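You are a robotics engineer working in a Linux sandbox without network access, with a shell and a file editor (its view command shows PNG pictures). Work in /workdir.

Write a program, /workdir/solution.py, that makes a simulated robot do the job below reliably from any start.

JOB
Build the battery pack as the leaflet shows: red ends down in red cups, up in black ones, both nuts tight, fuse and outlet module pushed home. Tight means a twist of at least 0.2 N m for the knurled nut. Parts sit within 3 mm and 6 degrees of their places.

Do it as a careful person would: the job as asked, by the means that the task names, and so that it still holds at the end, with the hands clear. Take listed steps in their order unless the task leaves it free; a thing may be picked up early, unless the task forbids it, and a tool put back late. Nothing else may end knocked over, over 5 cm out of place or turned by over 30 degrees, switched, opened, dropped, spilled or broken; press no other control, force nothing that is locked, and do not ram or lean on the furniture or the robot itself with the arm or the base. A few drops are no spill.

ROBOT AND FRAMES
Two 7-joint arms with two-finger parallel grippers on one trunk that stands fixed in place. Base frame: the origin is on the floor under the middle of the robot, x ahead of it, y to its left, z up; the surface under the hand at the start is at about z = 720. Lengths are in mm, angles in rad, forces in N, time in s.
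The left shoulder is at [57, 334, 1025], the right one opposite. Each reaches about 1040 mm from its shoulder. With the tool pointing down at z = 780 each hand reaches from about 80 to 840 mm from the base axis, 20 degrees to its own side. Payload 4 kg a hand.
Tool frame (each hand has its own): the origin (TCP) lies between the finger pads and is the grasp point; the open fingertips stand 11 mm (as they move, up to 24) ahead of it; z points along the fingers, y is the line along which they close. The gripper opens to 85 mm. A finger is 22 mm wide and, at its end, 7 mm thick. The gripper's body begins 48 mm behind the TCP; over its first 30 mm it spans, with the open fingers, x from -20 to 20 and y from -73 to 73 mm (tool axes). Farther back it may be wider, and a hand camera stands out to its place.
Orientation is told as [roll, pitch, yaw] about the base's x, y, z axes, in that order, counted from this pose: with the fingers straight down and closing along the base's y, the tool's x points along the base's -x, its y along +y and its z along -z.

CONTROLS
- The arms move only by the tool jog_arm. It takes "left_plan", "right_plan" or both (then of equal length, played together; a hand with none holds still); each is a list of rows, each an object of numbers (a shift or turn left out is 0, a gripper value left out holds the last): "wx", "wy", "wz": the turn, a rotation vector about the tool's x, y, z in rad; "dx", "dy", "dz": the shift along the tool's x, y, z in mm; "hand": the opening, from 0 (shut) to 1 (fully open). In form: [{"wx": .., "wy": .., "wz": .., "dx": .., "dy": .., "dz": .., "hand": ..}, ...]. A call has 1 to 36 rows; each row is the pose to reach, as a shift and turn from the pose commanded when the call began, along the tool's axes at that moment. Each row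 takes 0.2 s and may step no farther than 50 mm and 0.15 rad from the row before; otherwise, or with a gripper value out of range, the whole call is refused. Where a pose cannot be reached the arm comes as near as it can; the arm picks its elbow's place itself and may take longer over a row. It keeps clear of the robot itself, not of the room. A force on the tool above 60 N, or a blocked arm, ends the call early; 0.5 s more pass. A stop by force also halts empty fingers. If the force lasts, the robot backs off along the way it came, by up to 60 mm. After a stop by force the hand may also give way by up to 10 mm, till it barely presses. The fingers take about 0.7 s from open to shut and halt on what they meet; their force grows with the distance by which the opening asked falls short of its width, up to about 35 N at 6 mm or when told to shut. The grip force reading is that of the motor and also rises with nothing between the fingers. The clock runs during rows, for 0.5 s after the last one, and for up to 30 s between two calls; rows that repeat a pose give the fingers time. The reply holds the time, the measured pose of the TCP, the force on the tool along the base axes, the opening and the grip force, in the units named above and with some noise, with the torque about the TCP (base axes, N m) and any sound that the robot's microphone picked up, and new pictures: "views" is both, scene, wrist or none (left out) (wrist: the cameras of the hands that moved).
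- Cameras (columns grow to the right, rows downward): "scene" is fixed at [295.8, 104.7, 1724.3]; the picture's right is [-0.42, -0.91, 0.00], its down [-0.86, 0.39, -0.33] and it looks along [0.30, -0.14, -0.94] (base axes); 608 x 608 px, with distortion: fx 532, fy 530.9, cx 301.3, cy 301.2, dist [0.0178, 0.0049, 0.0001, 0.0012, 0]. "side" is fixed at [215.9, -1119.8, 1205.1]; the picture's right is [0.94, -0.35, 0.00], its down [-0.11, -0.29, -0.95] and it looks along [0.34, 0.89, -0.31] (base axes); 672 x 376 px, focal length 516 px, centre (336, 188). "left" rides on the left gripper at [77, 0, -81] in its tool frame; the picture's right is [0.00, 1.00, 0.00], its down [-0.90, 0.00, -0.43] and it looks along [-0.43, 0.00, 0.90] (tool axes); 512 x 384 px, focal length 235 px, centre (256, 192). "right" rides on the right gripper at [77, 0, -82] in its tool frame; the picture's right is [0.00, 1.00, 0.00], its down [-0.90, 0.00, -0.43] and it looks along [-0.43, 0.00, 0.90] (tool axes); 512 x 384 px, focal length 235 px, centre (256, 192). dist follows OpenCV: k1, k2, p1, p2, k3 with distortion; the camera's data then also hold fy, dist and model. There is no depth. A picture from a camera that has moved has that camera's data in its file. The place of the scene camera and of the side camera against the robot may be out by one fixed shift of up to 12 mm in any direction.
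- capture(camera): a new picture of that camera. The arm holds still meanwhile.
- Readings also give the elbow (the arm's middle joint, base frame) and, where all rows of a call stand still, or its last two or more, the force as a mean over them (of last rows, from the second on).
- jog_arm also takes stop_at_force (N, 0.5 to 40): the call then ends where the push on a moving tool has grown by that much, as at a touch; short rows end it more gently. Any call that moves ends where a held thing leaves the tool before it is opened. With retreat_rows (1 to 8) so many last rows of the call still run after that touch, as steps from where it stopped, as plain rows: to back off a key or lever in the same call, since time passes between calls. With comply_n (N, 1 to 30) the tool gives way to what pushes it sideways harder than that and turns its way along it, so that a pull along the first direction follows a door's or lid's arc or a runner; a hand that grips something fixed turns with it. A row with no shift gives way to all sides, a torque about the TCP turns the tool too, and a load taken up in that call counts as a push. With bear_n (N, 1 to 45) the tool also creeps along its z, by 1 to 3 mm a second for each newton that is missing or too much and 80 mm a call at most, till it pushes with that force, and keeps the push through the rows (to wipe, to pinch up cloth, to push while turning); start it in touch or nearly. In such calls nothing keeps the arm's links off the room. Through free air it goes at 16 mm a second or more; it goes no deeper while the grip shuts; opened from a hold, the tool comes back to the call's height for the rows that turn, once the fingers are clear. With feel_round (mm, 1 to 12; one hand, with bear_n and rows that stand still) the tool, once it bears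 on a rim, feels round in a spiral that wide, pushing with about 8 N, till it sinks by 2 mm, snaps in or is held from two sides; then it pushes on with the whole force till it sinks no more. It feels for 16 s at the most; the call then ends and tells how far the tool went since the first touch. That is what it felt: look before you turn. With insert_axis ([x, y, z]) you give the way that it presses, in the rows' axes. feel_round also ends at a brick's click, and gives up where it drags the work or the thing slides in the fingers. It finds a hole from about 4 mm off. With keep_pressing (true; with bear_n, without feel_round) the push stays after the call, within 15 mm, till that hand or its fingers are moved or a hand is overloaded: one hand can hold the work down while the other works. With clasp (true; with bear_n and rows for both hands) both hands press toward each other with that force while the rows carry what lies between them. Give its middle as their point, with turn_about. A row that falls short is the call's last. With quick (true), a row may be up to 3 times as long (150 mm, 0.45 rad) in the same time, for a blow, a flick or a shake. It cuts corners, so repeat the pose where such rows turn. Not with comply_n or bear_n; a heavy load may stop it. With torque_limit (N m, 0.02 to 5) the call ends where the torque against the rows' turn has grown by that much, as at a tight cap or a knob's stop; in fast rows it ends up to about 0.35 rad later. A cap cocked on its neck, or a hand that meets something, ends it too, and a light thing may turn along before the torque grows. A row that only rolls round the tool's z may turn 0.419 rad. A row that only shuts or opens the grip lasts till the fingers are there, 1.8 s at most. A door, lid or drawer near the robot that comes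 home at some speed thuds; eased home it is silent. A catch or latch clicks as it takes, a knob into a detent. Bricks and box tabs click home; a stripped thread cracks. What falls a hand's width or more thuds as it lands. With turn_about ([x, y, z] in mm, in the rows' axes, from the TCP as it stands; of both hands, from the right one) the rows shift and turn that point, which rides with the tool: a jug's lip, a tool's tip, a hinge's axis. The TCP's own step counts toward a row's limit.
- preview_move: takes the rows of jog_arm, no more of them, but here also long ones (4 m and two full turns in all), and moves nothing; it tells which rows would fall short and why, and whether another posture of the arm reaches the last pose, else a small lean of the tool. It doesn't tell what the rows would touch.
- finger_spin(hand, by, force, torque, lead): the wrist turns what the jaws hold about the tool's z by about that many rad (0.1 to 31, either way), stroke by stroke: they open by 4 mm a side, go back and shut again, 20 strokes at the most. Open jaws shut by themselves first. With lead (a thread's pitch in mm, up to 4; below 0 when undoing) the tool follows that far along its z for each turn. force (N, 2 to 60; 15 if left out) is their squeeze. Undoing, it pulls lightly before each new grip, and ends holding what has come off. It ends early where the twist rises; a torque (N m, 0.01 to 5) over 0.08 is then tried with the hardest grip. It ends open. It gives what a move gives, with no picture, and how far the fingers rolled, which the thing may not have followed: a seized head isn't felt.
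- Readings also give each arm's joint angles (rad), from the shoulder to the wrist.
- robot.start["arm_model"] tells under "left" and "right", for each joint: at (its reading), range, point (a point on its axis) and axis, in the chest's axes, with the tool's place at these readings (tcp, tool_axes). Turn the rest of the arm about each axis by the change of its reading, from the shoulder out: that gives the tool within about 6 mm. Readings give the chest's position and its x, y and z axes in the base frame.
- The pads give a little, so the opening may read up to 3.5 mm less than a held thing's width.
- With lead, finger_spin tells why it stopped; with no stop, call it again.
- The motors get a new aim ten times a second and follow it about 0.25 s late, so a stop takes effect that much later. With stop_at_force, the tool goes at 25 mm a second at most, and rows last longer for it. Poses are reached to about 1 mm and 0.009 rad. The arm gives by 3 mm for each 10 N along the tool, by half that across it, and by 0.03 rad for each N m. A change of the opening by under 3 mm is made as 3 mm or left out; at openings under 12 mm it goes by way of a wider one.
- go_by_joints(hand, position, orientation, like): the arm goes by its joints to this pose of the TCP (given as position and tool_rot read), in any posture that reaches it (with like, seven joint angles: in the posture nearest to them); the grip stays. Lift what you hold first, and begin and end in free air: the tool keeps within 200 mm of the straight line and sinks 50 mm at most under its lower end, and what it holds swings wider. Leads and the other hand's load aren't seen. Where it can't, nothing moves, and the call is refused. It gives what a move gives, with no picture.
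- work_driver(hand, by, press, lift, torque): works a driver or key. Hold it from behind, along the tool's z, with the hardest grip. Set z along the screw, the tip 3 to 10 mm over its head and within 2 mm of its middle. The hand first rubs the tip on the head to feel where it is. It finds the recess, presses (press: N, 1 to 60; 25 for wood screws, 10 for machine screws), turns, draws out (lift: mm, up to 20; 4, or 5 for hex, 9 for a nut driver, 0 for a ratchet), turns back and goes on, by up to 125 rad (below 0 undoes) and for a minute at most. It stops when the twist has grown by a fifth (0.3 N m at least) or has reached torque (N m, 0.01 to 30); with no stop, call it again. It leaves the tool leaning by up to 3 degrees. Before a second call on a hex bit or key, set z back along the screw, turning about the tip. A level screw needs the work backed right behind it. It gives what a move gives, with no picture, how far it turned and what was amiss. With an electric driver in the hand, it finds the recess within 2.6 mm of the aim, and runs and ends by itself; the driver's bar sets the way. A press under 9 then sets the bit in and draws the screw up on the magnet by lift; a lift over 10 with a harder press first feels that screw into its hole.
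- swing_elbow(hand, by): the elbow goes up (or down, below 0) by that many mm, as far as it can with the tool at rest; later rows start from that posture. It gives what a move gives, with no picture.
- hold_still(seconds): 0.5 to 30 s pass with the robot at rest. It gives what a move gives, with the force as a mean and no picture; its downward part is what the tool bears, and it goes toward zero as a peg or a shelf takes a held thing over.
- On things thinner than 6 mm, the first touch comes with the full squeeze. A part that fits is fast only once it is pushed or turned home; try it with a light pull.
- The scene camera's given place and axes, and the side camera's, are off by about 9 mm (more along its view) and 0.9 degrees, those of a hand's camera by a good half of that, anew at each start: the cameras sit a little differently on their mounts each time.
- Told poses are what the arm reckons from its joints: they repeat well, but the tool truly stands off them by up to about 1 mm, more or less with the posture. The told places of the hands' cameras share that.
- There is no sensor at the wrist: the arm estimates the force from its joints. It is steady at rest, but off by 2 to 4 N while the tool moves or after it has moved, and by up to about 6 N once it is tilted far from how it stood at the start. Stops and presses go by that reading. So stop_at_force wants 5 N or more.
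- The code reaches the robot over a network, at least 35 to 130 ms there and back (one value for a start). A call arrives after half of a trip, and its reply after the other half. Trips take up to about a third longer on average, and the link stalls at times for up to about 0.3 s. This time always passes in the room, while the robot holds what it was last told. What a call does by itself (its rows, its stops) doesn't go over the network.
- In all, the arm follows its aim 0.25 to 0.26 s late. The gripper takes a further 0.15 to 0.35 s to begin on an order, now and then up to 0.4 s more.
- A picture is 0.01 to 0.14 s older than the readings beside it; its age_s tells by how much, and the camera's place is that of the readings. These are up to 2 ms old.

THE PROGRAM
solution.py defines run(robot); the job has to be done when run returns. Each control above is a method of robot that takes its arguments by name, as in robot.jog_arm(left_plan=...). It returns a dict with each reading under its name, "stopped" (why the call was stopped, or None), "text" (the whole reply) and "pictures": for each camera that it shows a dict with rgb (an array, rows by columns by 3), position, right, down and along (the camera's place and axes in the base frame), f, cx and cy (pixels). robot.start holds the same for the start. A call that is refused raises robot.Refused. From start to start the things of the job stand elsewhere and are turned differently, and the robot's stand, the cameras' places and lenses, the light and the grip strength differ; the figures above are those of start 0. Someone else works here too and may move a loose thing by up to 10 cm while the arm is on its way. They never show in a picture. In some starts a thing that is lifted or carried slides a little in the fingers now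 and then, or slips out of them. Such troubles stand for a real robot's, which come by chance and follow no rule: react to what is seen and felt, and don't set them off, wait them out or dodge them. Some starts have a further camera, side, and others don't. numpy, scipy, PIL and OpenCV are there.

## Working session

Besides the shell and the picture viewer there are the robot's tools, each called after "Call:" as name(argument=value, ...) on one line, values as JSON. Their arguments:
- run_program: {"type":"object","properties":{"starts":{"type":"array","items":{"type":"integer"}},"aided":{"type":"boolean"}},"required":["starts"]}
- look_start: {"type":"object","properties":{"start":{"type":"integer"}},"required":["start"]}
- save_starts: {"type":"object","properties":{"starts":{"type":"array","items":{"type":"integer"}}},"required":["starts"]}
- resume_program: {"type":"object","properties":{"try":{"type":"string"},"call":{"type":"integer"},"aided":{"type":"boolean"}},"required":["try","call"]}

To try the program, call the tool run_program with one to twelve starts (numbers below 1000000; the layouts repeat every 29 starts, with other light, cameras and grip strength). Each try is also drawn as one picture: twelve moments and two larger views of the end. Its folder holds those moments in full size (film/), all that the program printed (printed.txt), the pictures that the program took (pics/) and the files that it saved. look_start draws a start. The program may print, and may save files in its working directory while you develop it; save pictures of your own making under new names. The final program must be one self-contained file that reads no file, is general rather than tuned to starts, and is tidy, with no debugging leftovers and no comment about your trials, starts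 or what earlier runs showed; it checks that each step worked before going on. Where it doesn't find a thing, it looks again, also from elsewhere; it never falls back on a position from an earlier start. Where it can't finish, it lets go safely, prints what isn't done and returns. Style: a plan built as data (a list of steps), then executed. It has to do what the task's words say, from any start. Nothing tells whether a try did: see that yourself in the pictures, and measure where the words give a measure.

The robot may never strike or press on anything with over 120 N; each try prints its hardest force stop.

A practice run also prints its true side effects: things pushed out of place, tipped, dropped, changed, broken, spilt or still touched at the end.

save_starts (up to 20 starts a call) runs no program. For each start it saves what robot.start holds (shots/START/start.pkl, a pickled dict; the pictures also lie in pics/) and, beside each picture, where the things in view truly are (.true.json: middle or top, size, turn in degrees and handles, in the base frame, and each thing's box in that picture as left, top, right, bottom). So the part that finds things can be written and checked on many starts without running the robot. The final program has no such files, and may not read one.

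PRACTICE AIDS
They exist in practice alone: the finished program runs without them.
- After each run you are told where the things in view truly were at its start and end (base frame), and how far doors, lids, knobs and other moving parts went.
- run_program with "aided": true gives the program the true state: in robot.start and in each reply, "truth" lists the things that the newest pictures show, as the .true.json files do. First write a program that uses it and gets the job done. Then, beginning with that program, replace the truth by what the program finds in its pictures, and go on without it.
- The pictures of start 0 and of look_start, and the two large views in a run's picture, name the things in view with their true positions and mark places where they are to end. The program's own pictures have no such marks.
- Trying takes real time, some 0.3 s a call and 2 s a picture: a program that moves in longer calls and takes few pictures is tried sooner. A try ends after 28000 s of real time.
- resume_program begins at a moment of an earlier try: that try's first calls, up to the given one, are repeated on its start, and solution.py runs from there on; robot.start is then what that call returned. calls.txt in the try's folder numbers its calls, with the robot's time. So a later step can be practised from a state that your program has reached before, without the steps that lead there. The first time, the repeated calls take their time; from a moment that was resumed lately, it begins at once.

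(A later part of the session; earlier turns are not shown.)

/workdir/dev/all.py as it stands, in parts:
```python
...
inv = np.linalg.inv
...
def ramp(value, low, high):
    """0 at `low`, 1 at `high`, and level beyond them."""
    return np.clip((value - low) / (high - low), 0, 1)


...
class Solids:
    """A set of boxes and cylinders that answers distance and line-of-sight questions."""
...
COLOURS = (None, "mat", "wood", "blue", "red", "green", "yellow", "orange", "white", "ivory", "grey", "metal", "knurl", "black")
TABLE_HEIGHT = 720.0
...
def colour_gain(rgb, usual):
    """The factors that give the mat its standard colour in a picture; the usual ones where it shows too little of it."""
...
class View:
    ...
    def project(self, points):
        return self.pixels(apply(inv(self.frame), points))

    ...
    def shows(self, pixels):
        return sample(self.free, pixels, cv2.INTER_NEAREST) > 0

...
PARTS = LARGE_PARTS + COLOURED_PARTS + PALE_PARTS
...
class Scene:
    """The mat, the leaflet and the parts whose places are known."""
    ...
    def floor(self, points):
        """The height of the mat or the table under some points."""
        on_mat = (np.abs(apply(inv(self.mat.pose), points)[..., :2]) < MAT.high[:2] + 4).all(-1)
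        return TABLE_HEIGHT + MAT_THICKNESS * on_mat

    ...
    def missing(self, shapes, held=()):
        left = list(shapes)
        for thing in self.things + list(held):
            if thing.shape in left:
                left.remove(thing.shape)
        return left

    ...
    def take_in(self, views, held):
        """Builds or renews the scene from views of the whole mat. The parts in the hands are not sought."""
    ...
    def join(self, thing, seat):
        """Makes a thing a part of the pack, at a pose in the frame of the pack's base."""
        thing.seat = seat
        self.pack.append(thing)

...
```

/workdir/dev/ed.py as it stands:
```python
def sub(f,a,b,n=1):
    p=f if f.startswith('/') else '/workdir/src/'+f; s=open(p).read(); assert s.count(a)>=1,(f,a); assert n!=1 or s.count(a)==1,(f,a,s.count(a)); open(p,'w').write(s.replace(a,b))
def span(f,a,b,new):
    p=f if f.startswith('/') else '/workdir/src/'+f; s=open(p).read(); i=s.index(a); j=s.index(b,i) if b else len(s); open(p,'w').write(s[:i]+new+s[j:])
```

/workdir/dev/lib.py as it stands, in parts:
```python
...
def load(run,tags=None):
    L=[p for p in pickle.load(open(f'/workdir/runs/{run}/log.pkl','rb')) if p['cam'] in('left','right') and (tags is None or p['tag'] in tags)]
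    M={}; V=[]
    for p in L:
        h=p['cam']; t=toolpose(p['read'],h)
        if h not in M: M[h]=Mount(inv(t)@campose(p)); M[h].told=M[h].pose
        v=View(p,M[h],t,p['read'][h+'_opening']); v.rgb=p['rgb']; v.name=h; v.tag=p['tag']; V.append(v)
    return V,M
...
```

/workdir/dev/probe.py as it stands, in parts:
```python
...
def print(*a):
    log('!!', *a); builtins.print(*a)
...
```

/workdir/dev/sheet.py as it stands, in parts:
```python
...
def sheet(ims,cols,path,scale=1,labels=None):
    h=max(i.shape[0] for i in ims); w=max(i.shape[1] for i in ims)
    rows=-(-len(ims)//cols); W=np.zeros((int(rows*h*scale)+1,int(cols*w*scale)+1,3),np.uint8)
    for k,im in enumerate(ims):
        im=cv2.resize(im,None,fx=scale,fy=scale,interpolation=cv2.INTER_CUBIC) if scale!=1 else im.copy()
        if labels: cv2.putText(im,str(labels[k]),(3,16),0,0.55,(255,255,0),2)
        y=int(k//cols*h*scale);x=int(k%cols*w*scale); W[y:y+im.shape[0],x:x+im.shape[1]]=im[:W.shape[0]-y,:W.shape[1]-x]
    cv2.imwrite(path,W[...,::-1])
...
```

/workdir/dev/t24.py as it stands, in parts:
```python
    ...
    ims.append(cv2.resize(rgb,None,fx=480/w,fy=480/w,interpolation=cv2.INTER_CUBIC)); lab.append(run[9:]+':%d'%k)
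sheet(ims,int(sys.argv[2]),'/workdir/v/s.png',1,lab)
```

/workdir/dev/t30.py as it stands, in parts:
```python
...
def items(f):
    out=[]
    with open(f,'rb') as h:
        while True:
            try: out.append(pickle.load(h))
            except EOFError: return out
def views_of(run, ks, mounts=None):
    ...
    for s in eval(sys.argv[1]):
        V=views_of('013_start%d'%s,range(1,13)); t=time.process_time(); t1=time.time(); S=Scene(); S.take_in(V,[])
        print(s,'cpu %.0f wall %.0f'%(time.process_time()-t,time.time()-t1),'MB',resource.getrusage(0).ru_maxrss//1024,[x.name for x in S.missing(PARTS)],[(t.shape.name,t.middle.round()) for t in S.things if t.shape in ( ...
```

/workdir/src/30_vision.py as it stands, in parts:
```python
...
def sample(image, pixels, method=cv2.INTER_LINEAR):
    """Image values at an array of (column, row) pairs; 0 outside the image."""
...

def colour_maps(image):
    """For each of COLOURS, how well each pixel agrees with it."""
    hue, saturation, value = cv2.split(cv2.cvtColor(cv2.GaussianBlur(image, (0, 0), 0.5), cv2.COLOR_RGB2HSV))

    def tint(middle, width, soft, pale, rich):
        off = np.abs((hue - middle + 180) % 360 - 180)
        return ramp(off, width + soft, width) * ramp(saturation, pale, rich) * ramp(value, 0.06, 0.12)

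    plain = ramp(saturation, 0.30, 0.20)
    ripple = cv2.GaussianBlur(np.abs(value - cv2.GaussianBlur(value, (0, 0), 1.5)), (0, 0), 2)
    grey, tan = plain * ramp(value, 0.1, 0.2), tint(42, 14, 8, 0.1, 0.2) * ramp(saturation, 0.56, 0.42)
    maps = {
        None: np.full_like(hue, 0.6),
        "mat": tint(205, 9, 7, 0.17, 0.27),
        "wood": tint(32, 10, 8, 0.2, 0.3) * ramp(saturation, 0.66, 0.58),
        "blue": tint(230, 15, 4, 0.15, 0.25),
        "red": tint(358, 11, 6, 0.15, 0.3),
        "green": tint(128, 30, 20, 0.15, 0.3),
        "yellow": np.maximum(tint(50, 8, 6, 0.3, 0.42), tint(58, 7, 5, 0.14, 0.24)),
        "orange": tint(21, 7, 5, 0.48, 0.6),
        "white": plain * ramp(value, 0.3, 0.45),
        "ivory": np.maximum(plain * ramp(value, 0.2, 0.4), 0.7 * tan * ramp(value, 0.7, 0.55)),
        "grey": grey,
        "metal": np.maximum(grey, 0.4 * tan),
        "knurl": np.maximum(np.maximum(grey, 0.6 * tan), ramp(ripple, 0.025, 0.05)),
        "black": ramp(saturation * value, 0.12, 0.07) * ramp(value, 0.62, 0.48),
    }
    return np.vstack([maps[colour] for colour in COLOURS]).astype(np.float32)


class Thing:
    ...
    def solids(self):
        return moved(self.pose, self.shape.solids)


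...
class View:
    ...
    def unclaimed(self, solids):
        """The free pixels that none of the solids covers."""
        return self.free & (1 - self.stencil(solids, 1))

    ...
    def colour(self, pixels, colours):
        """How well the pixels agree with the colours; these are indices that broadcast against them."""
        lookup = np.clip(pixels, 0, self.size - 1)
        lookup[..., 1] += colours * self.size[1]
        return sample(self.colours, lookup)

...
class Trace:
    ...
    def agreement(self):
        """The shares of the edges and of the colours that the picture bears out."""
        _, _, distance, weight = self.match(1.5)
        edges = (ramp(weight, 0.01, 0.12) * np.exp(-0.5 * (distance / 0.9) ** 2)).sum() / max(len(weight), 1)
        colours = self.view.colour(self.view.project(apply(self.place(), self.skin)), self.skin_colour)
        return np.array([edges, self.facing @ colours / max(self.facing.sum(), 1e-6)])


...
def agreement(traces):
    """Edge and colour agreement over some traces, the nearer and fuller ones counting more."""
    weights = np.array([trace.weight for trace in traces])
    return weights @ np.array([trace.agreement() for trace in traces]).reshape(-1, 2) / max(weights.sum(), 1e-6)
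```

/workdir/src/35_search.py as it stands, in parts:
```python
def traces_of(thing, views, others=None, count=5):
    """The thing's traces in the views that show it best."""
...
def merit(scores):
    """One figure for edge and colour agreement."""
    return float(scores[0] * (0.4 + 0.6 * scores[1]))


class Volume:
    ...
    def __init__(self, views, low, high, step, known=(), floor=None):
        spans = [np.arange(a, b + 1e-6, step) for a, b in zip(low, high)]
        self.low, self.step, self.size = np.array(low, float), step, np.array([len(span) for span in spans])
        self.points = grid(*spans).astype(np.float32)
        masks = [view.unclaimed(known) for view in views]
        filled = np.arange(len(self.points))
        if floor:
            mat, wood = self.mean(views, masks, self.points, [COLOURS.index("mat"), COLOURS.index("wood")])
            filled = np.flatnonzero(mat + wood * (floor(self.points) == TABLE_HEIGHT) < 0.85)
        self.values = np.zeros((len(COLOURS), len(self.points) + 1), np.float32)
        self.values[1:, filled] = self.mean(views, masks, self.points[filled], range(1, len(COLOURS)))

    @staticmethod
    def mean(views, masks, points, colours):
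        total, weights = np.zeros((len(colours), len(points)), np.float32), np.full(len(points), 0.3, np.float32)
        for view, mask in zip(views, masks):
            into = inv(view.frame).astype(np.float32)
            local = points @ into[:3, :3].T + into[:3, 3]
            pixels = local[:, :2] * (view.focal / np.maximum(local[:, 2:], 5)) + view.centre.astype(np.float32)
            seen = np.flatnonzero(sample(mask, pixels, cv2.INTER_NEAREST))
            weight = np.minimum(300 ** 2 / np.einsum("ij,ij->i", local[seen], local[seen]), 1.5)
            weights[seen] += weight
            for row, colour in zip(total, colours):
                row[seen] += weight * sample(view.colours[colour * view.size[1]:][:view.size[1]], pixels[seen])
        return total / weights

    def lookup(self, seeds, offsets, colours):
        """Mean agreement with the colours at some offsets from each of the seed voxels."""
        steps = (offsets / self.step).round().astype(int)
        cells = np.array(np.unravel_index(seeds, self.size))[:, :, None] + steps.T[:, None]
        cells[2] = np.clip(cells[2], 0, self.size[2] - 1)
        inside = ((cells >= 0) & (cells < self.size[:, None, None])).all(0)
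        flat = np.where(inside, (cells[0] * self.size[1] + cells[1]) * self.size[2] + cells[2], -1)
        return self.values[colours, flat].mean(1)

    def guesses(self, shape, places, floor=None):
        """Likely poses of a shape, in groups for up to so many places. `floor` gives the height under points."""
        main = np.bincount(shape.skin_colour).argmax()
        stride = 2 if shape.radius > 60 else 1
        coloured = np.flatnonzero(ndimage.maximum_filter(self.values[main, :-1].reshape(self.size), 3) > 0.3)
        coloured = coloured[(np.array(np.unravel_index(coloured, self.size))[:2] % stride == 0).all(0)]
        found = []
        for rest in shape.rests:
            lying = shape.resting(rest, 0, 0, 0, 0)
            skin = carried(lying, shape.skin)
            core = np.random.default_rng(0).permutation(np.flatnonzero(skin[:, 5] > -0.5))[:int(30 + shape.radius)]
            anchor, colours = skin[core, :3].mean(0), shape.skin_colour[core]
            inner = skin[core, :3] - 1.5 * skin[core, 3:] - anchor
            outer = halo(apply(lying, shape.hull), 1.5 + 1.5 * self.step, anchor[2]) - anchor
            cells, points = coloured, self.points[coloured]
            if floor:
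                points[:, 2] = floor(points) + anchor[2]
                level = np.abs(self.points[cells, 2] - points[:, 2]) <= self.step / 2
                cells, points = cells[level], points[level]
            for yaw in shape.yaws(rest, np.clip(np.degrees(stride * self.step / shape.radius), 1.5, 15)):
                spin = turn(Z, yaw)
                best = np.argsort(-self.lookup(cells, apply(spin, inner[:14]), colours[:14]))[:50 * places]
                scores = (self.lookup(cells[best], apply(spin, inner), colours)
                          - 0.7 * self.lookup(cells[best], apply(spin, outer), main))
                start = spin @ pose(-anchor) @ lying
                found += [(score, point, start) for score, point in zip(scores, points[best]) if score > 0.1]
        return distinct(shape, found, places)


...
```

Call:
resume_program(try="010_start0", call=468, aided=true)

```text
start 0: the program ran to its end; ended at 1284 s after 300 calls; force stops 0; side effects: none; picture: runs/014_start0/film.png
truly, at the start (base frame, mm): lithium cell middle [638.0, 276.0, 764.0], turned 136.0 degrees; lithium cell middle [821.0, 348.0, 764.0], turned -117.0 degrees; lithium cell middle [576.0, 271.0, 764.0], turned -151.0 degrees; lithium cell middle [624.0, 120.0, 764.0], turned -120.0 degrees; lithium cell middle [499.0, 244.0, 764.0], turned 104.0 degrees; lithium cell middle [566.0, 393.0, 729.0], turned -179.0 degrees; lithium cell middle [806.0, 218.0, 764.0], turned -4.0 degrees; lithium cell middle [799.0, 10.0, 764.0], turned 70.0 degrees; spacer sleeve middle [625.0, 207.0, 760.0], turned -143.0 degrees; spacer sleeve middle [760.0, 234.0, 760.0], turned -135.0 degrees; cell holder middle [550.0, 90.0, 750.0], turned -90.0 degrees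; red link middle [770.0, -200.0, 737.0], turned -90.0 degrees; blue link middle [750.0, -327.0, 737.0], turned 114.0 degrees; black link middle [603.0, -222.0, 737.0], turned 171.0 degrees; protection board middle [670.0, -300.0, 752.0], turned -90.0 degrees; knurled nut middle [550.0, -70.0, 739.0], turned -90.0 degrees
truly, at the end (base frame, mm): lithium cell middle [702.0, -52.0, 773.0], turned 108.0 degrees; lithium cell middle [737.0, -53.0, 773.0], turned -159.0 degrees; lithium cell middle [738.0, -26.0, 773.0], turned -141.0 degrees; lithium cell middle [738.0, 1.0, 773.0], turned -135.0 degrees; lithium cell middle [702.0, 1.0, 773.0], turned 148.0 degrees; lithium cell middle [702.0, -25.0, 773.0], turned 32.0 degrees; lithium cell middle [701.0, -79.0, 773.0], turned -57.0 degrees; lithium cell middle [737.0, -80.0, 773.0], turned 8.0 degrees; spacer sleeve middle [721.0, 39.0, 769.0], turned 170.0 degrees; spacer sleeve middle [719.0, -117.0, 769.0], turned -148.0 degrees; cell holder middle [720.0, -39.0, 806.0], turned -91.0 degrees; red link middle [721.0, 1.0, 811.0], turned -91.0 degrees; blue link middle [720.0, -39.0, 811.0], turned -91.0 degrees; black link middle [719.0, -80.0, 811.0], turned -91.0 degrees; protection board middle [720.0, -39.0, 828.0], turned -91.0 degrees; knurled nut middle [721.0, 39.0, 829.0], turned -85.0 degrees
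END t1284 calls 736
```

```bash
cd /workdir; cat /tmp/t30.txt; grep "WRENCH\|rolled\|GAUGE\|STEP\|^left_\|!!" runs/014_start0/log.txt | sed 's/protectio/b/; s/knurled n/n/g; s/\.0,/,/g; s/  */ /g' | cut -c1-200 | head -90
```

```text
1 cpu 54 wall 44 MB 570 [] [('fuse', array([ 854., -379.,  728.])), ('outlet', array([ 890., -313.,  727.]))]
2 cpu 27 wall 21 MB 595 [] [('fuse', array([ 548., -236.,  740.])), ('outlet', array([ 892., -236.,  735.]))]
4 cpu 43 wall 34 MB 683 [] [('fuse', array([ 514., -173.,  740.])), ('outlet', array([ 526., -320.,  747.]))]
5 cpu 30 wall 22 MB 683 [] [('fuse', array([ 544., -383.,  740.])), ('outlet', array([ 609., -471.,  747.]))]
6 cpu 28 wall 22 MB 683 [] [('fuse', array([ 542., -263.,  740.])), ('outlet', array([ 521., -493.,  747.]))]
7 cpu 26 wall 19 MB 683 [] [('fuse', array([ 514., -131.,  740.])), ('outlet', array([ 537., -343.,  747.]))]
10 cpu 34 wall 26 MB 683 ['fuse'] [('outlet', array([ 511., -282.,  747.]))]
11 cpu 27 wall 21 MB 683 [] [('fuse', array([ 544., -417.,  740.])), ('outlet', array([ 520., -471.,  747.]))]
12 cpu 33 wall 25 MB 683 ['fuse'] [('outlet', array([ 588., -422.,  747.]))]
21 cpu 28 wall 21 MB 683 [] [('fuse', array([ 567., -288.,  740.])), ('outlet', array([ 592., -407.,  747.]))]
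STEP nut 1 t0 call 468
 GAUGE 6.75 base [720.37 -40.33 732. -0. -0. 0.08]
 > {'fingers rolled': 14.486, 'strokes': 6, 'truth': [{'name': 'lithium cell', 'centre': [703, -54, 773.0], 'size': [18, 18, 65.0], 'yaw': 109, 'tilt': 0, 'foot_top_z': [741, 806.0]}, {'name': 'lithiu
 > {'fingers rolled': 15.882, 'strokes': 6, 'truth': [{'name': 'lithium cell', 'centre': [703, -53, 773.0], 'size': [18, 18, 65.0], 'yaw': 108, 'tilt': 0, 'foot_top_z': [741, 806.0]}, {'name': 'lithiu
 > the twist at the wrist rose to the torque asked for {'fingers rolled': 8.168, 'strokes': 9, 'truth': [{'name': 'lithium cell', 'centre': [703, -52, 773.0], 'size': [18, 18, 65.0], 'yaw': 108, 'tilt
 GAUGE -0.25 base [721.54 -39.08 732. -0. -0. -0.31]
 WRENCH before b [721, -39, 828.0] -91.0 n [722, 39, 829.0] -72.0
left_position: [722.1, 40.2, 848.6]
left_tool_rot: [0.011, -0.023, -2.135]
left_force: [3.9, -1.2, 4.7]
left_mean force: [3.84, -1.18, 4.59]
left_ft_torque: [-0.09, 0.55, 0.01]
left_opening: 25.2
left_finger_force: 34.9
left_joint angles: [0.468, 1.325, 0.881, 0.18, -0.88, 1.695, -1.339]
left_elbow: [429, 152, 1122.0]
 WRENCH 12 grip 35.2 [0.23, 0.03, 0.17, 0.22, 0.06, 0.01, -0.06] [ 3.72 7.62 11.51 11.74] b [721, -39, 828.0] -91.0 n [722, 39, 829.0] -77.0
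 WRENCH 12 grip 34.7 [0.04, -0.02, 0.13, 0.04, 0.03, -0.04, -0.05] [ 3.49 7.9 11.51 11.63] b [721, -39, 828.0] -91.0 n [721, 39, 829.0] -78.0
 WRENCH 12 grip 34.3 [-0.18, -0.04, 0.11, 0.01, 0.08] [11.91 12.09] b [721, -39, 828.0] -91.0 n [721, 39, 829.0] -78.0
 WRENCH 12 grip 35.1 [0.12, 0.14, 0.18, 0.11, -0.11] [11.63 12.26] b [721, -39, 828.0] -91.0 n [721, 39, 829.0] -79.0
 WRENCH 12 grip 34.5 [-0.17, -0.15, 0.37, 0.29, -0.01] [11.91 11.91] b [721, -39, 828.0] -91.0 n [721, 39, 829.0] -79.0
 WRENCH 20 grip 34.4 [-0.07, -0.04, 0.22, 0.04, -0.08] [19.3 19.59] b [721, -39, 828.0] -91.0 n [721, 39, 829.0] -84.0
 WRENCH 20 grip 34.5 [0.11, 0.03, 0.14, 0.01, -0.05] [19.59 19.87] b [721, -39, 828.0] -91.0 n [721, 39, 829.0] -85.0
 WRENCH -9 grip 34.7 [0.05, -0.06, 0.07, 0.18, -0.16, -0.06, -0.05] [-2.86 -6.07 -8.99 -9.11] b [721, -39, 828.0] -91.0 n [721, 39, 829.0] -85.0
 WRENCH -12 grip 35.2 [-0.07, -0.01, -0.04, 0.04, 0.13] [-11.63 -11.8 ] b [721, -39, 828.0] -91.0 n [721, 39, 829.0] -83.0
 WRENCH -12 grip 35.0 [0.03, -0.03, -0.03, 0.14, 0.16] [-11.4 -11.68] b [721, -39, 828.0] -91.0 n [721, 39, 829.0] -83.0
 WRENCH -12 grip 34.8 [-0.04, -0.04, -0.09, 0.1, 0.06] [-11.51 -11.68] b [721, -39, 828.0] -90.0 n [721, 39, 829.0] -82.0
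 WRENCH 12 grip 34.8 [0.16, 0.17, 0.31, 0.14, 0.14, 0.08, -0.14] [ 3.55 7.45 11.74 11.86] b [721, -39, 828.0] -91.0 n [721, 39, 829.0] -83.0
 WRENCH 12 grip 34.8 [-0.04, 0.08, 0.13, 0.15, 0.03, -0.01, -0.12] [ 3.78 7.91 11.91 12.03] b [721, -38, 828.0] -91.0 n [721, 39, 829.0] -84.0
 WRENCH 20 grip 34.8 [0.08, 0.09, 0.26, 0.1, -0.1] [19.42 19.59] b [721, -38, 828.0] -91.0 n [721, 39, 829.0] -85.0
 WRENCH 20 grip 34.8 [0.16, 0.16, 0.28, 0.23, 0.25] [19.76 19.88] b [721, -38, 828.0] -91.0 n [721, 39, 829.0] -85.0
 GAUGE -0.25 base [720.89 -38.86 732. -0. -0. -0.38]
STEP nut 2 t942 call 601
 GAUGE 6.00 base [719.72 -37.31 732. -0. -0. -0.89]
 > {'fingers rolled': 15.708, 'strokes': 6, 'truth': [{'name': 'lithium cell', 'centre': [702, -52, 773.0], 'size': [18, 18, 65.0], 'yaw': 108, 'tilt': 0, 'foot_top_z': [741, 806.0]}, {'name': 'lithiu
 > {'fingers rolled': 15.708, 'strokes': 6, 'truth': [{'name': 'lithium cell', 'centre': [702, -52, 773.0], 'size': [18, 18, 65.0], 'yaw': 108, 'tilt': 0, 'foot_top_z': [741, 806.0]}, {'name': 'lithiu
 > the twist at the wrist rose to the torque asked for {'fingers rolled': 6.51, 'strokes': 5, 'truth': [{'name': 'lithium cell', 'centre': [702, -52, 773.0], 'size': [18, 18, 65.0], 'yaw': 108, 'tilt'
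 GAUGE 0.50 base [719.15 -37.67 732. -0. -0. -0.76]
 WRENCH before b [720, -39, 828.0] -91.0 n [721, 39, 829.0] -85.0
 WRENCH 12 grip 35.0 [-0.06, -0.08, 0.28, 0.07, 0.09, -0.05, -0.16] [ 2.98 7.33 11.57 11.8 ] b [720, -39, 828.0] -91.0 n [721, 39, 829.0] -85.0
 WRENCH 12 grip 34.9 [-0.14, -0.14, 0.19, 0.18, 0.08, 0.04, -0.05] [ 3.21 7.11 11.4 11.8 ] b [720, -39, 828.0] -91.0 n [721, 39, 829.0] -85.0
 WRENCH 12 grip 35.1 [-0.15, -0.1, 0.21, 0.11, -0.09] [11.11 11.86] b [720, -39, 828.0] -91.0 n [721, 39, 829.0] -85.0
 WRENCH 12 grip 34.8 [-0.17, -0.18, 0.09, -0.03, -0.14] [11.35 12.15] b [720, -39, 828.0] -91.0 n [721, 39, 829.0] -85.0
 WRENCH 12 grip 34.7 [-0.12, -0.18, 0.26, 0.09, -0.13] [11.57 11.97] b [720, -39, 828.0] -91.0 n [721, 39, 829.0] -85.0
 WRENCH 20 grip 35.1 [-0.15, -0.19, 0.23, 0.01, 0.02] [19.83 20.11] b [720, -39, 828.0] -91.0 n [721, 39, 829.0] -85.0
 WRENCH 20 grip 34.9 [0.02, 0.03, 0.14, 0.01, -0.07] [19.71 19.71] b [720, -39, 828.0] -91.0 n [721, 39, 829.0] -85.0
 WRENCH -9 grip 35.0 [-0.09, -0.11, -0.63, -0.46, -0.3, -0.16, -0.03] [-2.65 -5.68 -8.83 -9.18] b [720, -39, 828.0] -91.0 n [721, 39, 829.0] -85.0
 WRENCH -12 grip 35.0 [-0.17, -0.19, -0.38, -0.28, -0.18] [-11.7 -11.87] b [720, -39, 828.0] -91.0 n [721, 39, 829.0] -85.0
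 WRENCH -12 grip 34.6 [-0.17, -0.22, -0.31, -0.21, -0.12] [-11.64 -11.87] b [720, -39, 828.0] -91.0 n [721, 39, 829.0] -85.0
 WRENCH -12 grip 34.8 [-0.15, -0.11, -0.39, -0.21, -0.23] [-11.81 -11.99] b [720, -39, 828.0] -91.0 n [721, 39, 829.0] -85.0
 WRENCH 12 grip 35.3 [-0.11, -0.16, 0.09, -0.02, -0.26, -0.35, -0.27] [ 3.38 7.45 11.46 12.15] b [720, -39, 828.0] -91.0 n [721, 39, 829.0] -85.0
 WRENCH 12 grip 35.0 [-0.11, -0.14, 0.06, 0.02, -0.05, -0.15, -0.13] [ 3.49 7.62 11.75 11.92] b [720, -39, 828.0] -91.0 n [721, 39, 829.0] -85.0
 WRENCH 20 grip 34.7 [-0.2, -0.12, 0.07, -0.02, -0.1] [19.88 20. ] b [720, -39, 828.0] -91.0 n [721, 39, 829.0] -85.0
 WRENCH 20 grip 34.5 [-0.17, -0.22, 0.09, -0.01, -0.06] [19.6 19.71] b [720, -39, 828.0] -91.0 n [721, 39, 829.0] -85.0
 GAUGE 1.00 base [719.3 -37.83 732. -0. -0. -0.93]
```

```bash
cd /workdir/dev; cat > t31.py <<'EOF'
from t30 import *
ims=[]
for s,p in ((10,(729,-383,740)),):
    V=views_of('013_start%d'%s,range(1,25))
    for v in V:
        u=v.project(np.array([p],float))[0]
        if v.shows(u[None])[0]:
            x,y=u.round().astype(int); im=cv2.copyMakeBorder(v.rgb,40,40,40,40,0)[y:y+80,x:x+80]
            c=cv2.copyMakeBorder((v.colours[COLOURS.index('orange')*384:][:384]*255).astype(np.uint8),40,40,40,40,0)[y:y+80,x:x+80]
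            ims+=[cv2.resize(np.vstack([im,np.dstack([c]*3)]),None,fx=2.4,fy=2.4,interpolation=cv2.INTER_CUBIC)]
im=cv2.imread('/workdir/shots/12/pics/000_scene.png')[...,::-1]; 
sheet(ims,6,'/workdir/v/s.png',1)
a=cv2.imread('/workdir/v/s.png'); f=sorted(glob.glob('/workdir/runs/013_start12/film/*'))
print(f[-3:])
V=views_of('013_start12',range(1,13)); sheet([v.rgb for v in V if v.k%2==0],3,'/workdir/v/s2.png',1)
EOF
python t31.py
```

```text
['/workdir/runs/013_start12/film/09_1257s.png', '/workdir/runs/013_start12/film/10_1473s.png', '/workdir/runs/013_start12/film/11_1665s.png']
```

View /workdir/v/s.png

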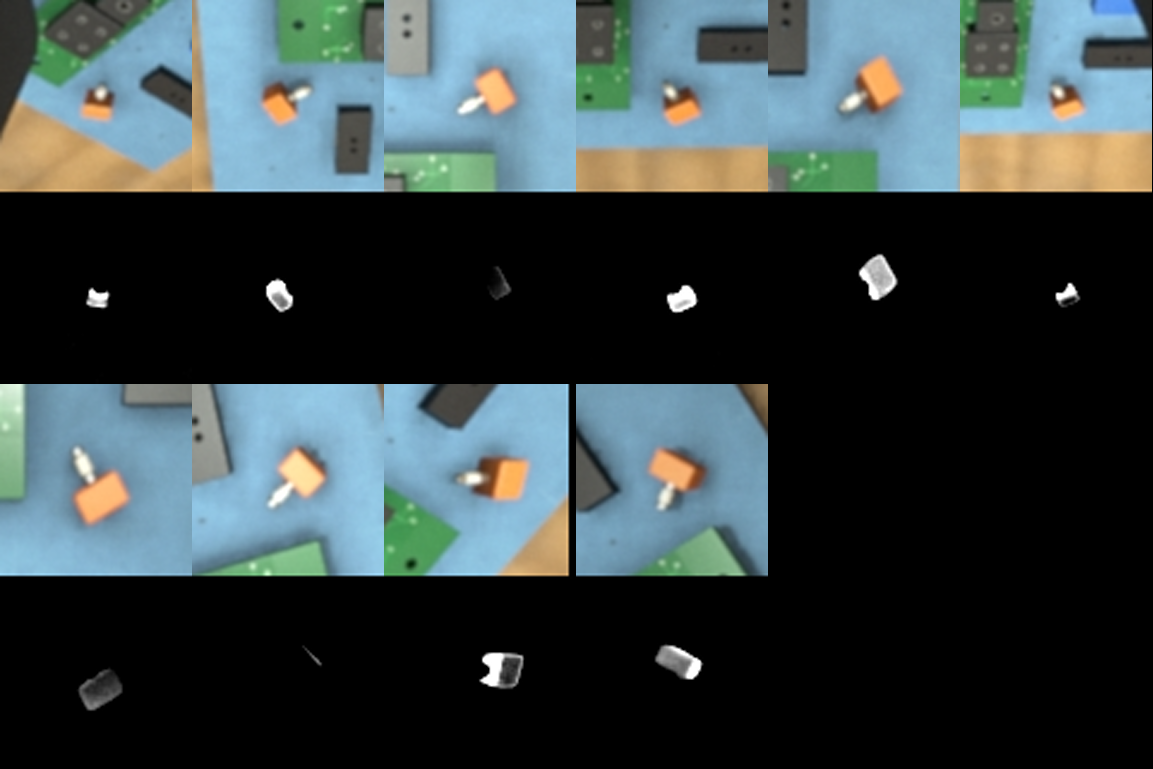

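View /workdir/v/s2.png

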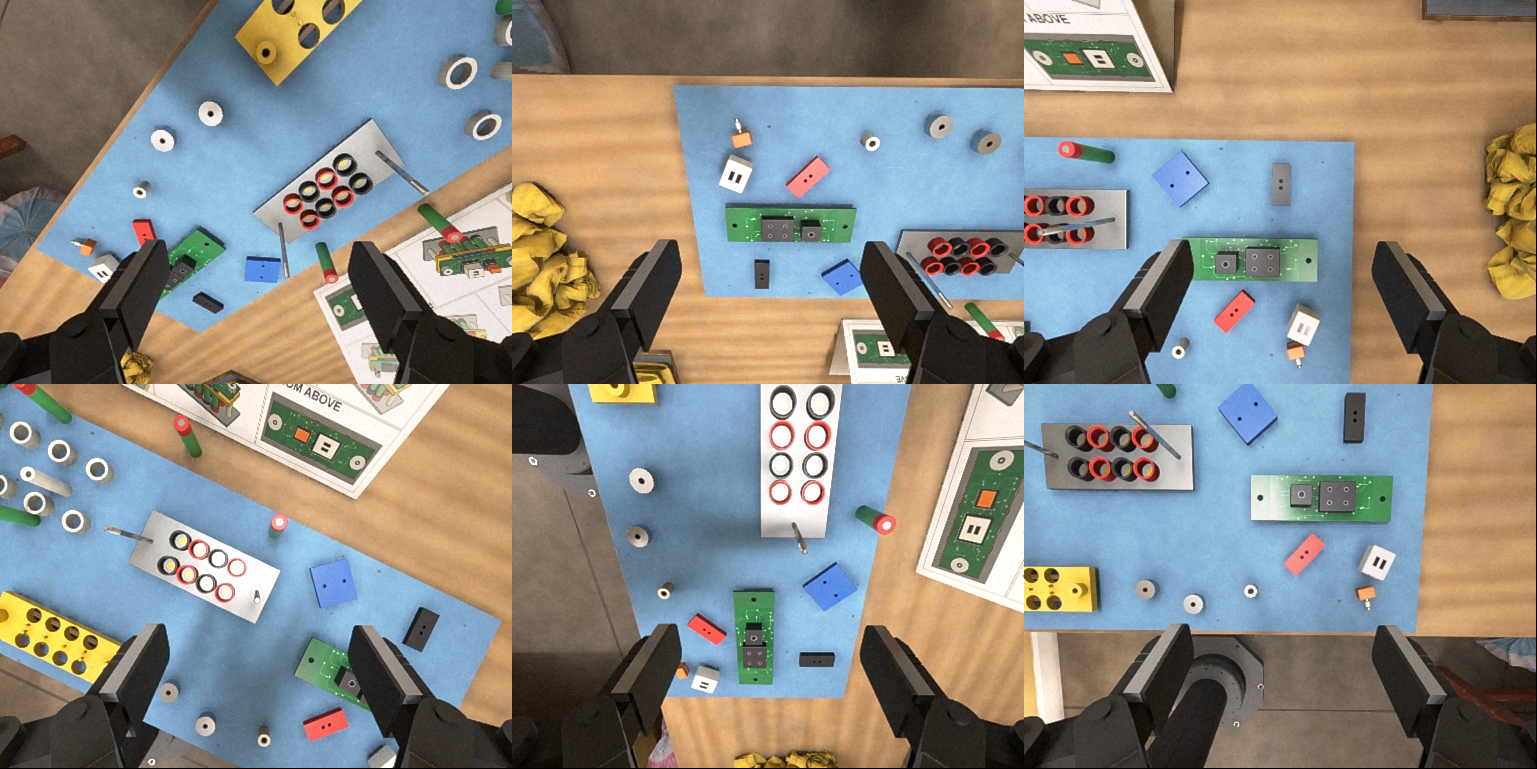

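```bash
cd /workdir/dev; cat > t32.py <<'EOF'
from t30 import *
F={1:(854,-379,728),2:(548,-236,740),4:(514,-173,740),5:(544,-383,740),6:(542,-263,740),7:(514,-131,740),10:(729,-383,740),11:(544,-417,740),12:(541,-414,740),21:(567,-288,740),13:(735,-332,740),17:(850,-423,728)}
import matplotlib; matplotlib.use('Agg')
EOF
python -c "import matplotlib" 2>&1; cat > t32.py <<'EOF'
from t30 import *
F={1:(854,-379,728),2:(548,-236,740),4:(514,-173,740),5:(544,-383,740),6:(542,-263,740),7:(514,-131,740),10:(729,-383,740),11:(544,-417,740),12:(541,-414,740),21:(567,-288,740),13:(735,-332,740),17:(850,-423,728)}
for s,p in F.items():
    V=views_of('013_start%d'%s,range(1,13)); out=[]; W=[]
    for v in V:
        g=colour_gain(v.rgb,v.mount.gain); hsv=cv2.cvtColor(cv2.GaussianBlur(v.rgb.astype(np.float32)/255*g,(0,0),.5),cv2.COLOR_RGB2HSV)
        u=v.project(np.array([p],float))[0]
        w=hsv[(hsv[...,0]>15)&(hsv[...,0]<45)&(hsv[...,1]>.2)&(hsv[...,2]>.35)&(v.free>0)]
        if len(w)>3000: W.append(np.r_[np.percentile(w,[3,50,97],axis=0).T.ravel()])
        if v.shows(u[None])[0] and v.k%2==0:
            x,y=u.round().astype(int); a=hsv[max(y-13,0):y+13,max(x-13,0):x+13].reshape(-1,3); m=(a[:,0]<35)&(a[:,0]>10)&(a[:,1]>.3)
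            if p[2]<735: m&=a[:,0]<27
            if m.sum()>10: a=a[m]; a=a[a[:,2]>np.percentile(a[:,2],50)]; out.append('%.0f/%.2f/%.2f'%tuple(np.median(a,0)))
    W=np.array(W); print(s,' '.join(out),'| wood h %.0f..%.0f s %.2f..%.2f(med %.2f) v max %.2f'%(W[:,0].min(),np.median(W[:,2]),W[:,3].min(),W[:,5].max(),np.median(W[:,4]),W[:,8].max()), 'gain',g)
EOF
python t32.py
```

```text
Traceback (most recent call last):
  File "<string>", line 1, in <module>
    import matplotlib
ModuleNotFoundError: No module named 'matplotlib'
1 26/0.74/1.05 26/0.76/0.95 24/0.67/1.01 26/0.82/1.10 | wood h 29..44 s 0.24..0.80(med 0.47) v max 1.03 gain [1.19 1.15 1.11]
2 25/0.77/1.25 25/0.74/1.17 25/0.80/1.08 22/0.72/1.18 23/0.73/1.19 25/0.74/1.21 | wood h 29..43 s 0.20..0.80(med 0.48) v max 1.06 gain [1.39 1.4  1.37]
4 26/0.70/0.89 31/0.64/0.80 25/0.74/1.00 24/0.71/0.89 | wood h 26..43 s 0.22..0.77(med 0.47) v max 0.83 gain [0.86 0.84 0.81]
5 25/0.70/1.00 24/0.54/0.96 26/0.66/0.98 25/0.63/0.95 | wood h 27..42 s 0.23..0.76(med 0.46) v max 0.89 gain [1.11 1.09 1.03]
6 25/0.76/1.11 24/0.72/1.04 25/0.77/1.07 22/0.62/1.17 24/0.66/1.13 24/0.70/1.04 | wood h 30..43 s 0.20..0.82(med 0.46) v max 1.01 gain [1.26 1.31 1.28]
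7 21/0.68/0.77 24/0.73/0.87 25/0.71/1.01 25/0.70/1.01 26/0.77/0.94 | wood h 30..42 s 0.23..0.76(med 0.45) v max 0.93 gain [1.   1.   1.01]
10 28/0.56/0.90 29/0.64/0.82 31/0.50/0.77 27/0.66/0.95 29/0.61/0.87 | wood h 31..40 s 0.22..0.74(med 0.46) v max 0.81 gain [0.87 0.86 0.88]
11 28/0.64/0.96 25/0.62/0.93 23/0.62/0.51 25/0.56/0.65 27/0.58/0.93 | wood h 26..42 s 0.20..0.78(med 0.46) v max 0.90 gain [0.93 0.94 0.93]
12 30/0.60/0.86 32/0.47/0.77 33/0.43/0.78 29/0.53/0.79 | wood h 29..40 s 0.21..0.76(med 0.44) v max 0.92 gain [0.82 0.85 0.85]
21 26/0.72/1.07 24/0.62/1.01 26/0.73/0.99 22/0.60/1.01 23/0.66/1.00 25/0.57/1.02 | wood h 30..43 s 0.20..0.79(med 0.46) v max 0.89 gain [1.03 1.01 0.99]
13 25/0.74/1.13 23/0.73/1.00 22/0.58/1.06 24/0.78/1.04 24/0.75/1.04 | wood h 28..43 s 0.23..0.79(med 0.47) v max 1.09 gain [1.18 1.2  1.14]
17 26/0.75/0.95 26/0.70/0.90 25/0.68/0.98 26/0.76/0.98 | wood h 26..44 s 0.20..0.78(med 0.46) v max 0.94 gain [1.02 1.03 1.07]
```

```bash
cd /workdir; cat > /tmp/e.py <<'EOF'
import sys; sys.path.insert(0,'/workdir/dev')
from ed import *
V='30_vision.py'
sub(V,'''def colour_maps(image):
    """For each of COLOURS, how well each pixel agrees with it."""
    hue, saturation, value = cv2.split(cv2.cvtColor(cv2.GaussianBlur(image, (0, 0), 0.5), cv2.COLOR_RGB2HSV))
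''','''def colour_maps(image, gain):
    """For each of COLOURS, how well each pixel of a balanced picture agrees with it, from 0 to 255."""
    hue, saturation, value = cv2.split(cv2.cvtColor(cv2.GaussianBlur(image, (0, 0), 0.5), cv2.COLOR_RGB2HSV))
    overexposed = ramp(value / gain[0], 0.8, 0.9)
''')
sub(V,'''"orange": tint(21, 7, 5, 0.48, 0.6),''','''"orange": np.maximum(tint(21, 7, 5, 0.48, 0.6), 0.9 * overexposed * tint(24, 9, 3, 0.33, 0.43)),''')
sub(V,'''    return np.vstack([maps[colour] for colour in COLOURS]).astype(np.float32)''','''    return np.vstack([np.uint8(255 * maps[colour] + 0.5) for colour in COLOURS])''')
sub(V,'colour_maps(image)\n','colour_maps(image, mount.gain)\n')
sub(V,'return sample(self.colours, lookup)','return sample(self.colours, lookup) / np.float32(255)')
S='35_search.py'
span(S,'''        spans = [np.arange(a, b + 1e-6, step)''','''    def lookup''','''        spans = [np.arange(a, b + 1e-6, step) for a, b in zip(low, high)]
        self.low, self.step, self.size = np.array(low, float), step, np.array([len(span) for span in spans])
        self.values = np.zeros((len(COLOURS), self.size.prod() + 1), np.uint8)
        masks = [view.unclaimed(known) for view in views]
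        for cells in np.array_split(np.arange(self.size.prod()), 1 + self.size.prod() // 50000):
            points = self.points(cells).astype(np.float32)
            if floor:
                mat, wood = self.mean(views, masks, points, [COLOURS.index("mat"), COLOURS.index("wood")])
                filled = mat + wood * (floor(points) == TABLE_HEIGHT) < 0.85 * 255
                cells, points = cells[filled], points[filled]
            self.values[1:, cells] = self.mean(views, masks, points, range(1, len(COLOURS))) + 0.5

    def points(self, cells):
        return self.low + self.step * np.transpose(np.unravel_index(cells, self.size))

    @staticmethod
    def mean(views, masks, points, colours):
        total, weights = np.zeros((len(colours), len(points)), np.float32), np.full(len(points), 0.3, np.float32)
        for view, mask in zip(views, masks):
            into = inv(view.frame).astype(np.float32)
            local = points @ into[:3, :3].T + into[:3, 3]
            pixels = local[:, :2] * (view.focal / np.maximum(local[:, 2:], 5)) + view.centre.astype(np.float32)
            seen = np.flatnonzero(sample(mask, pixels, cv2.INTER_NEAREST))
            local, (column, row) = local[seen], pixels[seen].round().astype(int).T
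            weight = np.minimum(300 ** 2 / np.einsum("ij,ij->i", local, local), 1.5)
            weights[seen] += weight
            total[:, seen] += weight * view.colours.reshape(len(COLOURS), -1)[np.ix_(colours, row * view.size[0] + column)]
        return total / weights

''')
sub(S,'return self.values[colours, flat].mean(1)','return self.values[colours, flat].mean(1) / 255')
sub(S,'3) > 0.3)','3) > 0.3 * 255)')
sub(S,'''            cells, points = coloured, self.points[coloured]
            if floor:
                points[:, 2] = floor(points) + anchor[2]
                level = np.abs(self.points[cells, 2] - points[:, 2]) <= self.step / 2
                cells, points = cells[level], points[level]
''','''            cells, points = coloured, self.points(coloured)
            if floor:
                rises = floor(points) + anchor[2] - points[:, 2]
                level = np.abs(rises) <= self.step / 2
                cells, points = cells[level], (points + np.outer(rises, Z))[level]
''')
EOF
python /tmp/e.py; cd dev; cat > t33.py <<'EOF'
from t30 import *
import cProfile,pstats
for s in eval(sys.argv[1]):
    V=views_of('013_start%d'%s,range(1,13)) if s>=0 else load('006_start%d'%(-s%100))[0]; t=time.process_time(); t1=time.time(); S=Scene(); m0=resource.getrusage(0).ru_maxrss//1024
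    if len(sys.argv)>2: pr=cProfile.Profile(); pr.enable()
    S.take_in(V,[])
    if len(sys.argv)>2: pr.disable(); pstats.Stats(pr).sort_stats('cumtime').print_stats(28)
    t=time.process_time()-t; t1=time.time()-t1
    sc={}
    for th in S.things: a=agreement(traces_of(th,V,Solids(S.solids(th)),4)); sc.setdefault(th.shape.name,[]).append((merit(a),*a))
    print(s,'cpu %.0f wall %.0f'%(t,t1),'MB',m0,resource.getrusage(0).ru_maxrss//1024,[x.name for x in S.missing(PARTS)],' '.join('%s %.2f'%(k[:4],min(v)[0])+('(%.2f,%.2f)'%min(v)[1:] if min(v)[0]<.56 else '') for k,v in sorted(sc.items())),flush=True)
EOF
OPENBLAS_NUM_THREADS=1 python t33.py 12, p | cut -c1-170 | grep -v "^$"; python t33.py 10,
```

```text
         6684850 function calls (6678328 primitive calls) in 22.904 seconds
   Ordered by: cumulative time
   List reduced from 359 to 28 due to restriction <28>
   ncalls  tottime  percall  cumtime  percall filename:lineno(function)
        1    0.001    0.001   22.904   22.904 /workdir/dev/all.py:1056(take_in)
        3    0.021    0.007   17.321    5.774 /workdir/dev/all.py:987(detect)
        2    0.000    0.000   12.604    6.302 /workdir/dev/all.py:1014(seek)
      179    0.015    0.000   12.323    0.069 /workdir/dev/all.py:895(fit)
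 6921/401    0.012    0.000    6.791    0.017 {built-in method builtins.sum}
     1630    0.119    0.000    6.768    0.004 /workdir/dev/all.py:624(rate)
      390    0.015    0.000    5.907    0.015 /workdir/dev/all.py:734(traces_of)
      397    0.004    0.000    5.731    0.014 /workdir/dev/all.py:749(climb)
     2019    0.011    0.000    5.720    0.003 /workdir/dev/all.py:751(<genexpr>)
     1739    0.165    0.000    5.585    0.003 /workdir/dev/all.py:580(__init__)
      372    0.403    0.001    3.763    0.010 /workdir/dev/all.py:688(adjust)
     3478    0.096    0.000    3.693    0.001 /workdir/dev/all.py:585(visible)
        1    0.000    0.000    3.504    3.504 /workdir/dev/all.py:1028(set_up)
     6788    1.036    0.000    3.224    0.000 /workdir/dev/all.py:149(hides)
     3260    0.583    0.000    3.113    0.001 /workdir/dev/all.py:628(pixels)
       13    0.139    0.011    3.007    0.231 /workdir/dev/all.py:804(guesses)
     4278    0.470    0.000    2.768    0.001 /workdir/dev/all.py:636(match)
        5    0.046    0.009    2.523    0.505 /workdir/dev/all.py:765(__init__)
        3    0.003    0.001    2.351    0.784 /workdir/dev/all.py:965(calibrate)
   143263    2.289    0.000    2.289    0.000 {method 'reduce' of 'numpy.ufunc' objects}
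    32306    2.113    0.000    2.113    0.000 /workdir/dev/all.py:536(pixels)
    23100    0.227    0.000    2.013    0.000 /workdir/dev/all.py:435(sample)
     3195    1.535    0.000    1.955    0.001 /workdir/dev/all.py:795(lookup)
       67    1.574    0.023    1.946    0.029 /workdir/dev/all.py:781(mean)
     5908    0.725    0.000    1.918    0.000 /workdir/dev/all.py:570(contrast)
     5908    0.712    0.000    1.908    0.000 /workdir/dev/all.py:619(support)
     8254    0.290    0.000    1.780    0.000 /workdir/dev/all.py:564(colour)
     1739    0.049    0.000    1.434    0.001 /workdir/dev/all.py:293(outline)
12 cpu 23 wall 23 MB 265 400 [] base 0.67 blac 0.77 blue 0.87 boar 0.73 cell 0.57 fuse 0.62 hold 0.70 nut 0.75 outl 0.90 red  0.88 slee 0.79
10 cpu 28 wall 24 MB 259 376 [] base 0.63 blac 0.72 blue 0.88 boar 0.69 cell 0.59 fuse 0.60 hold 0.73 nut 0.84 outl 0.80 red  0.84 slee 0.83
```

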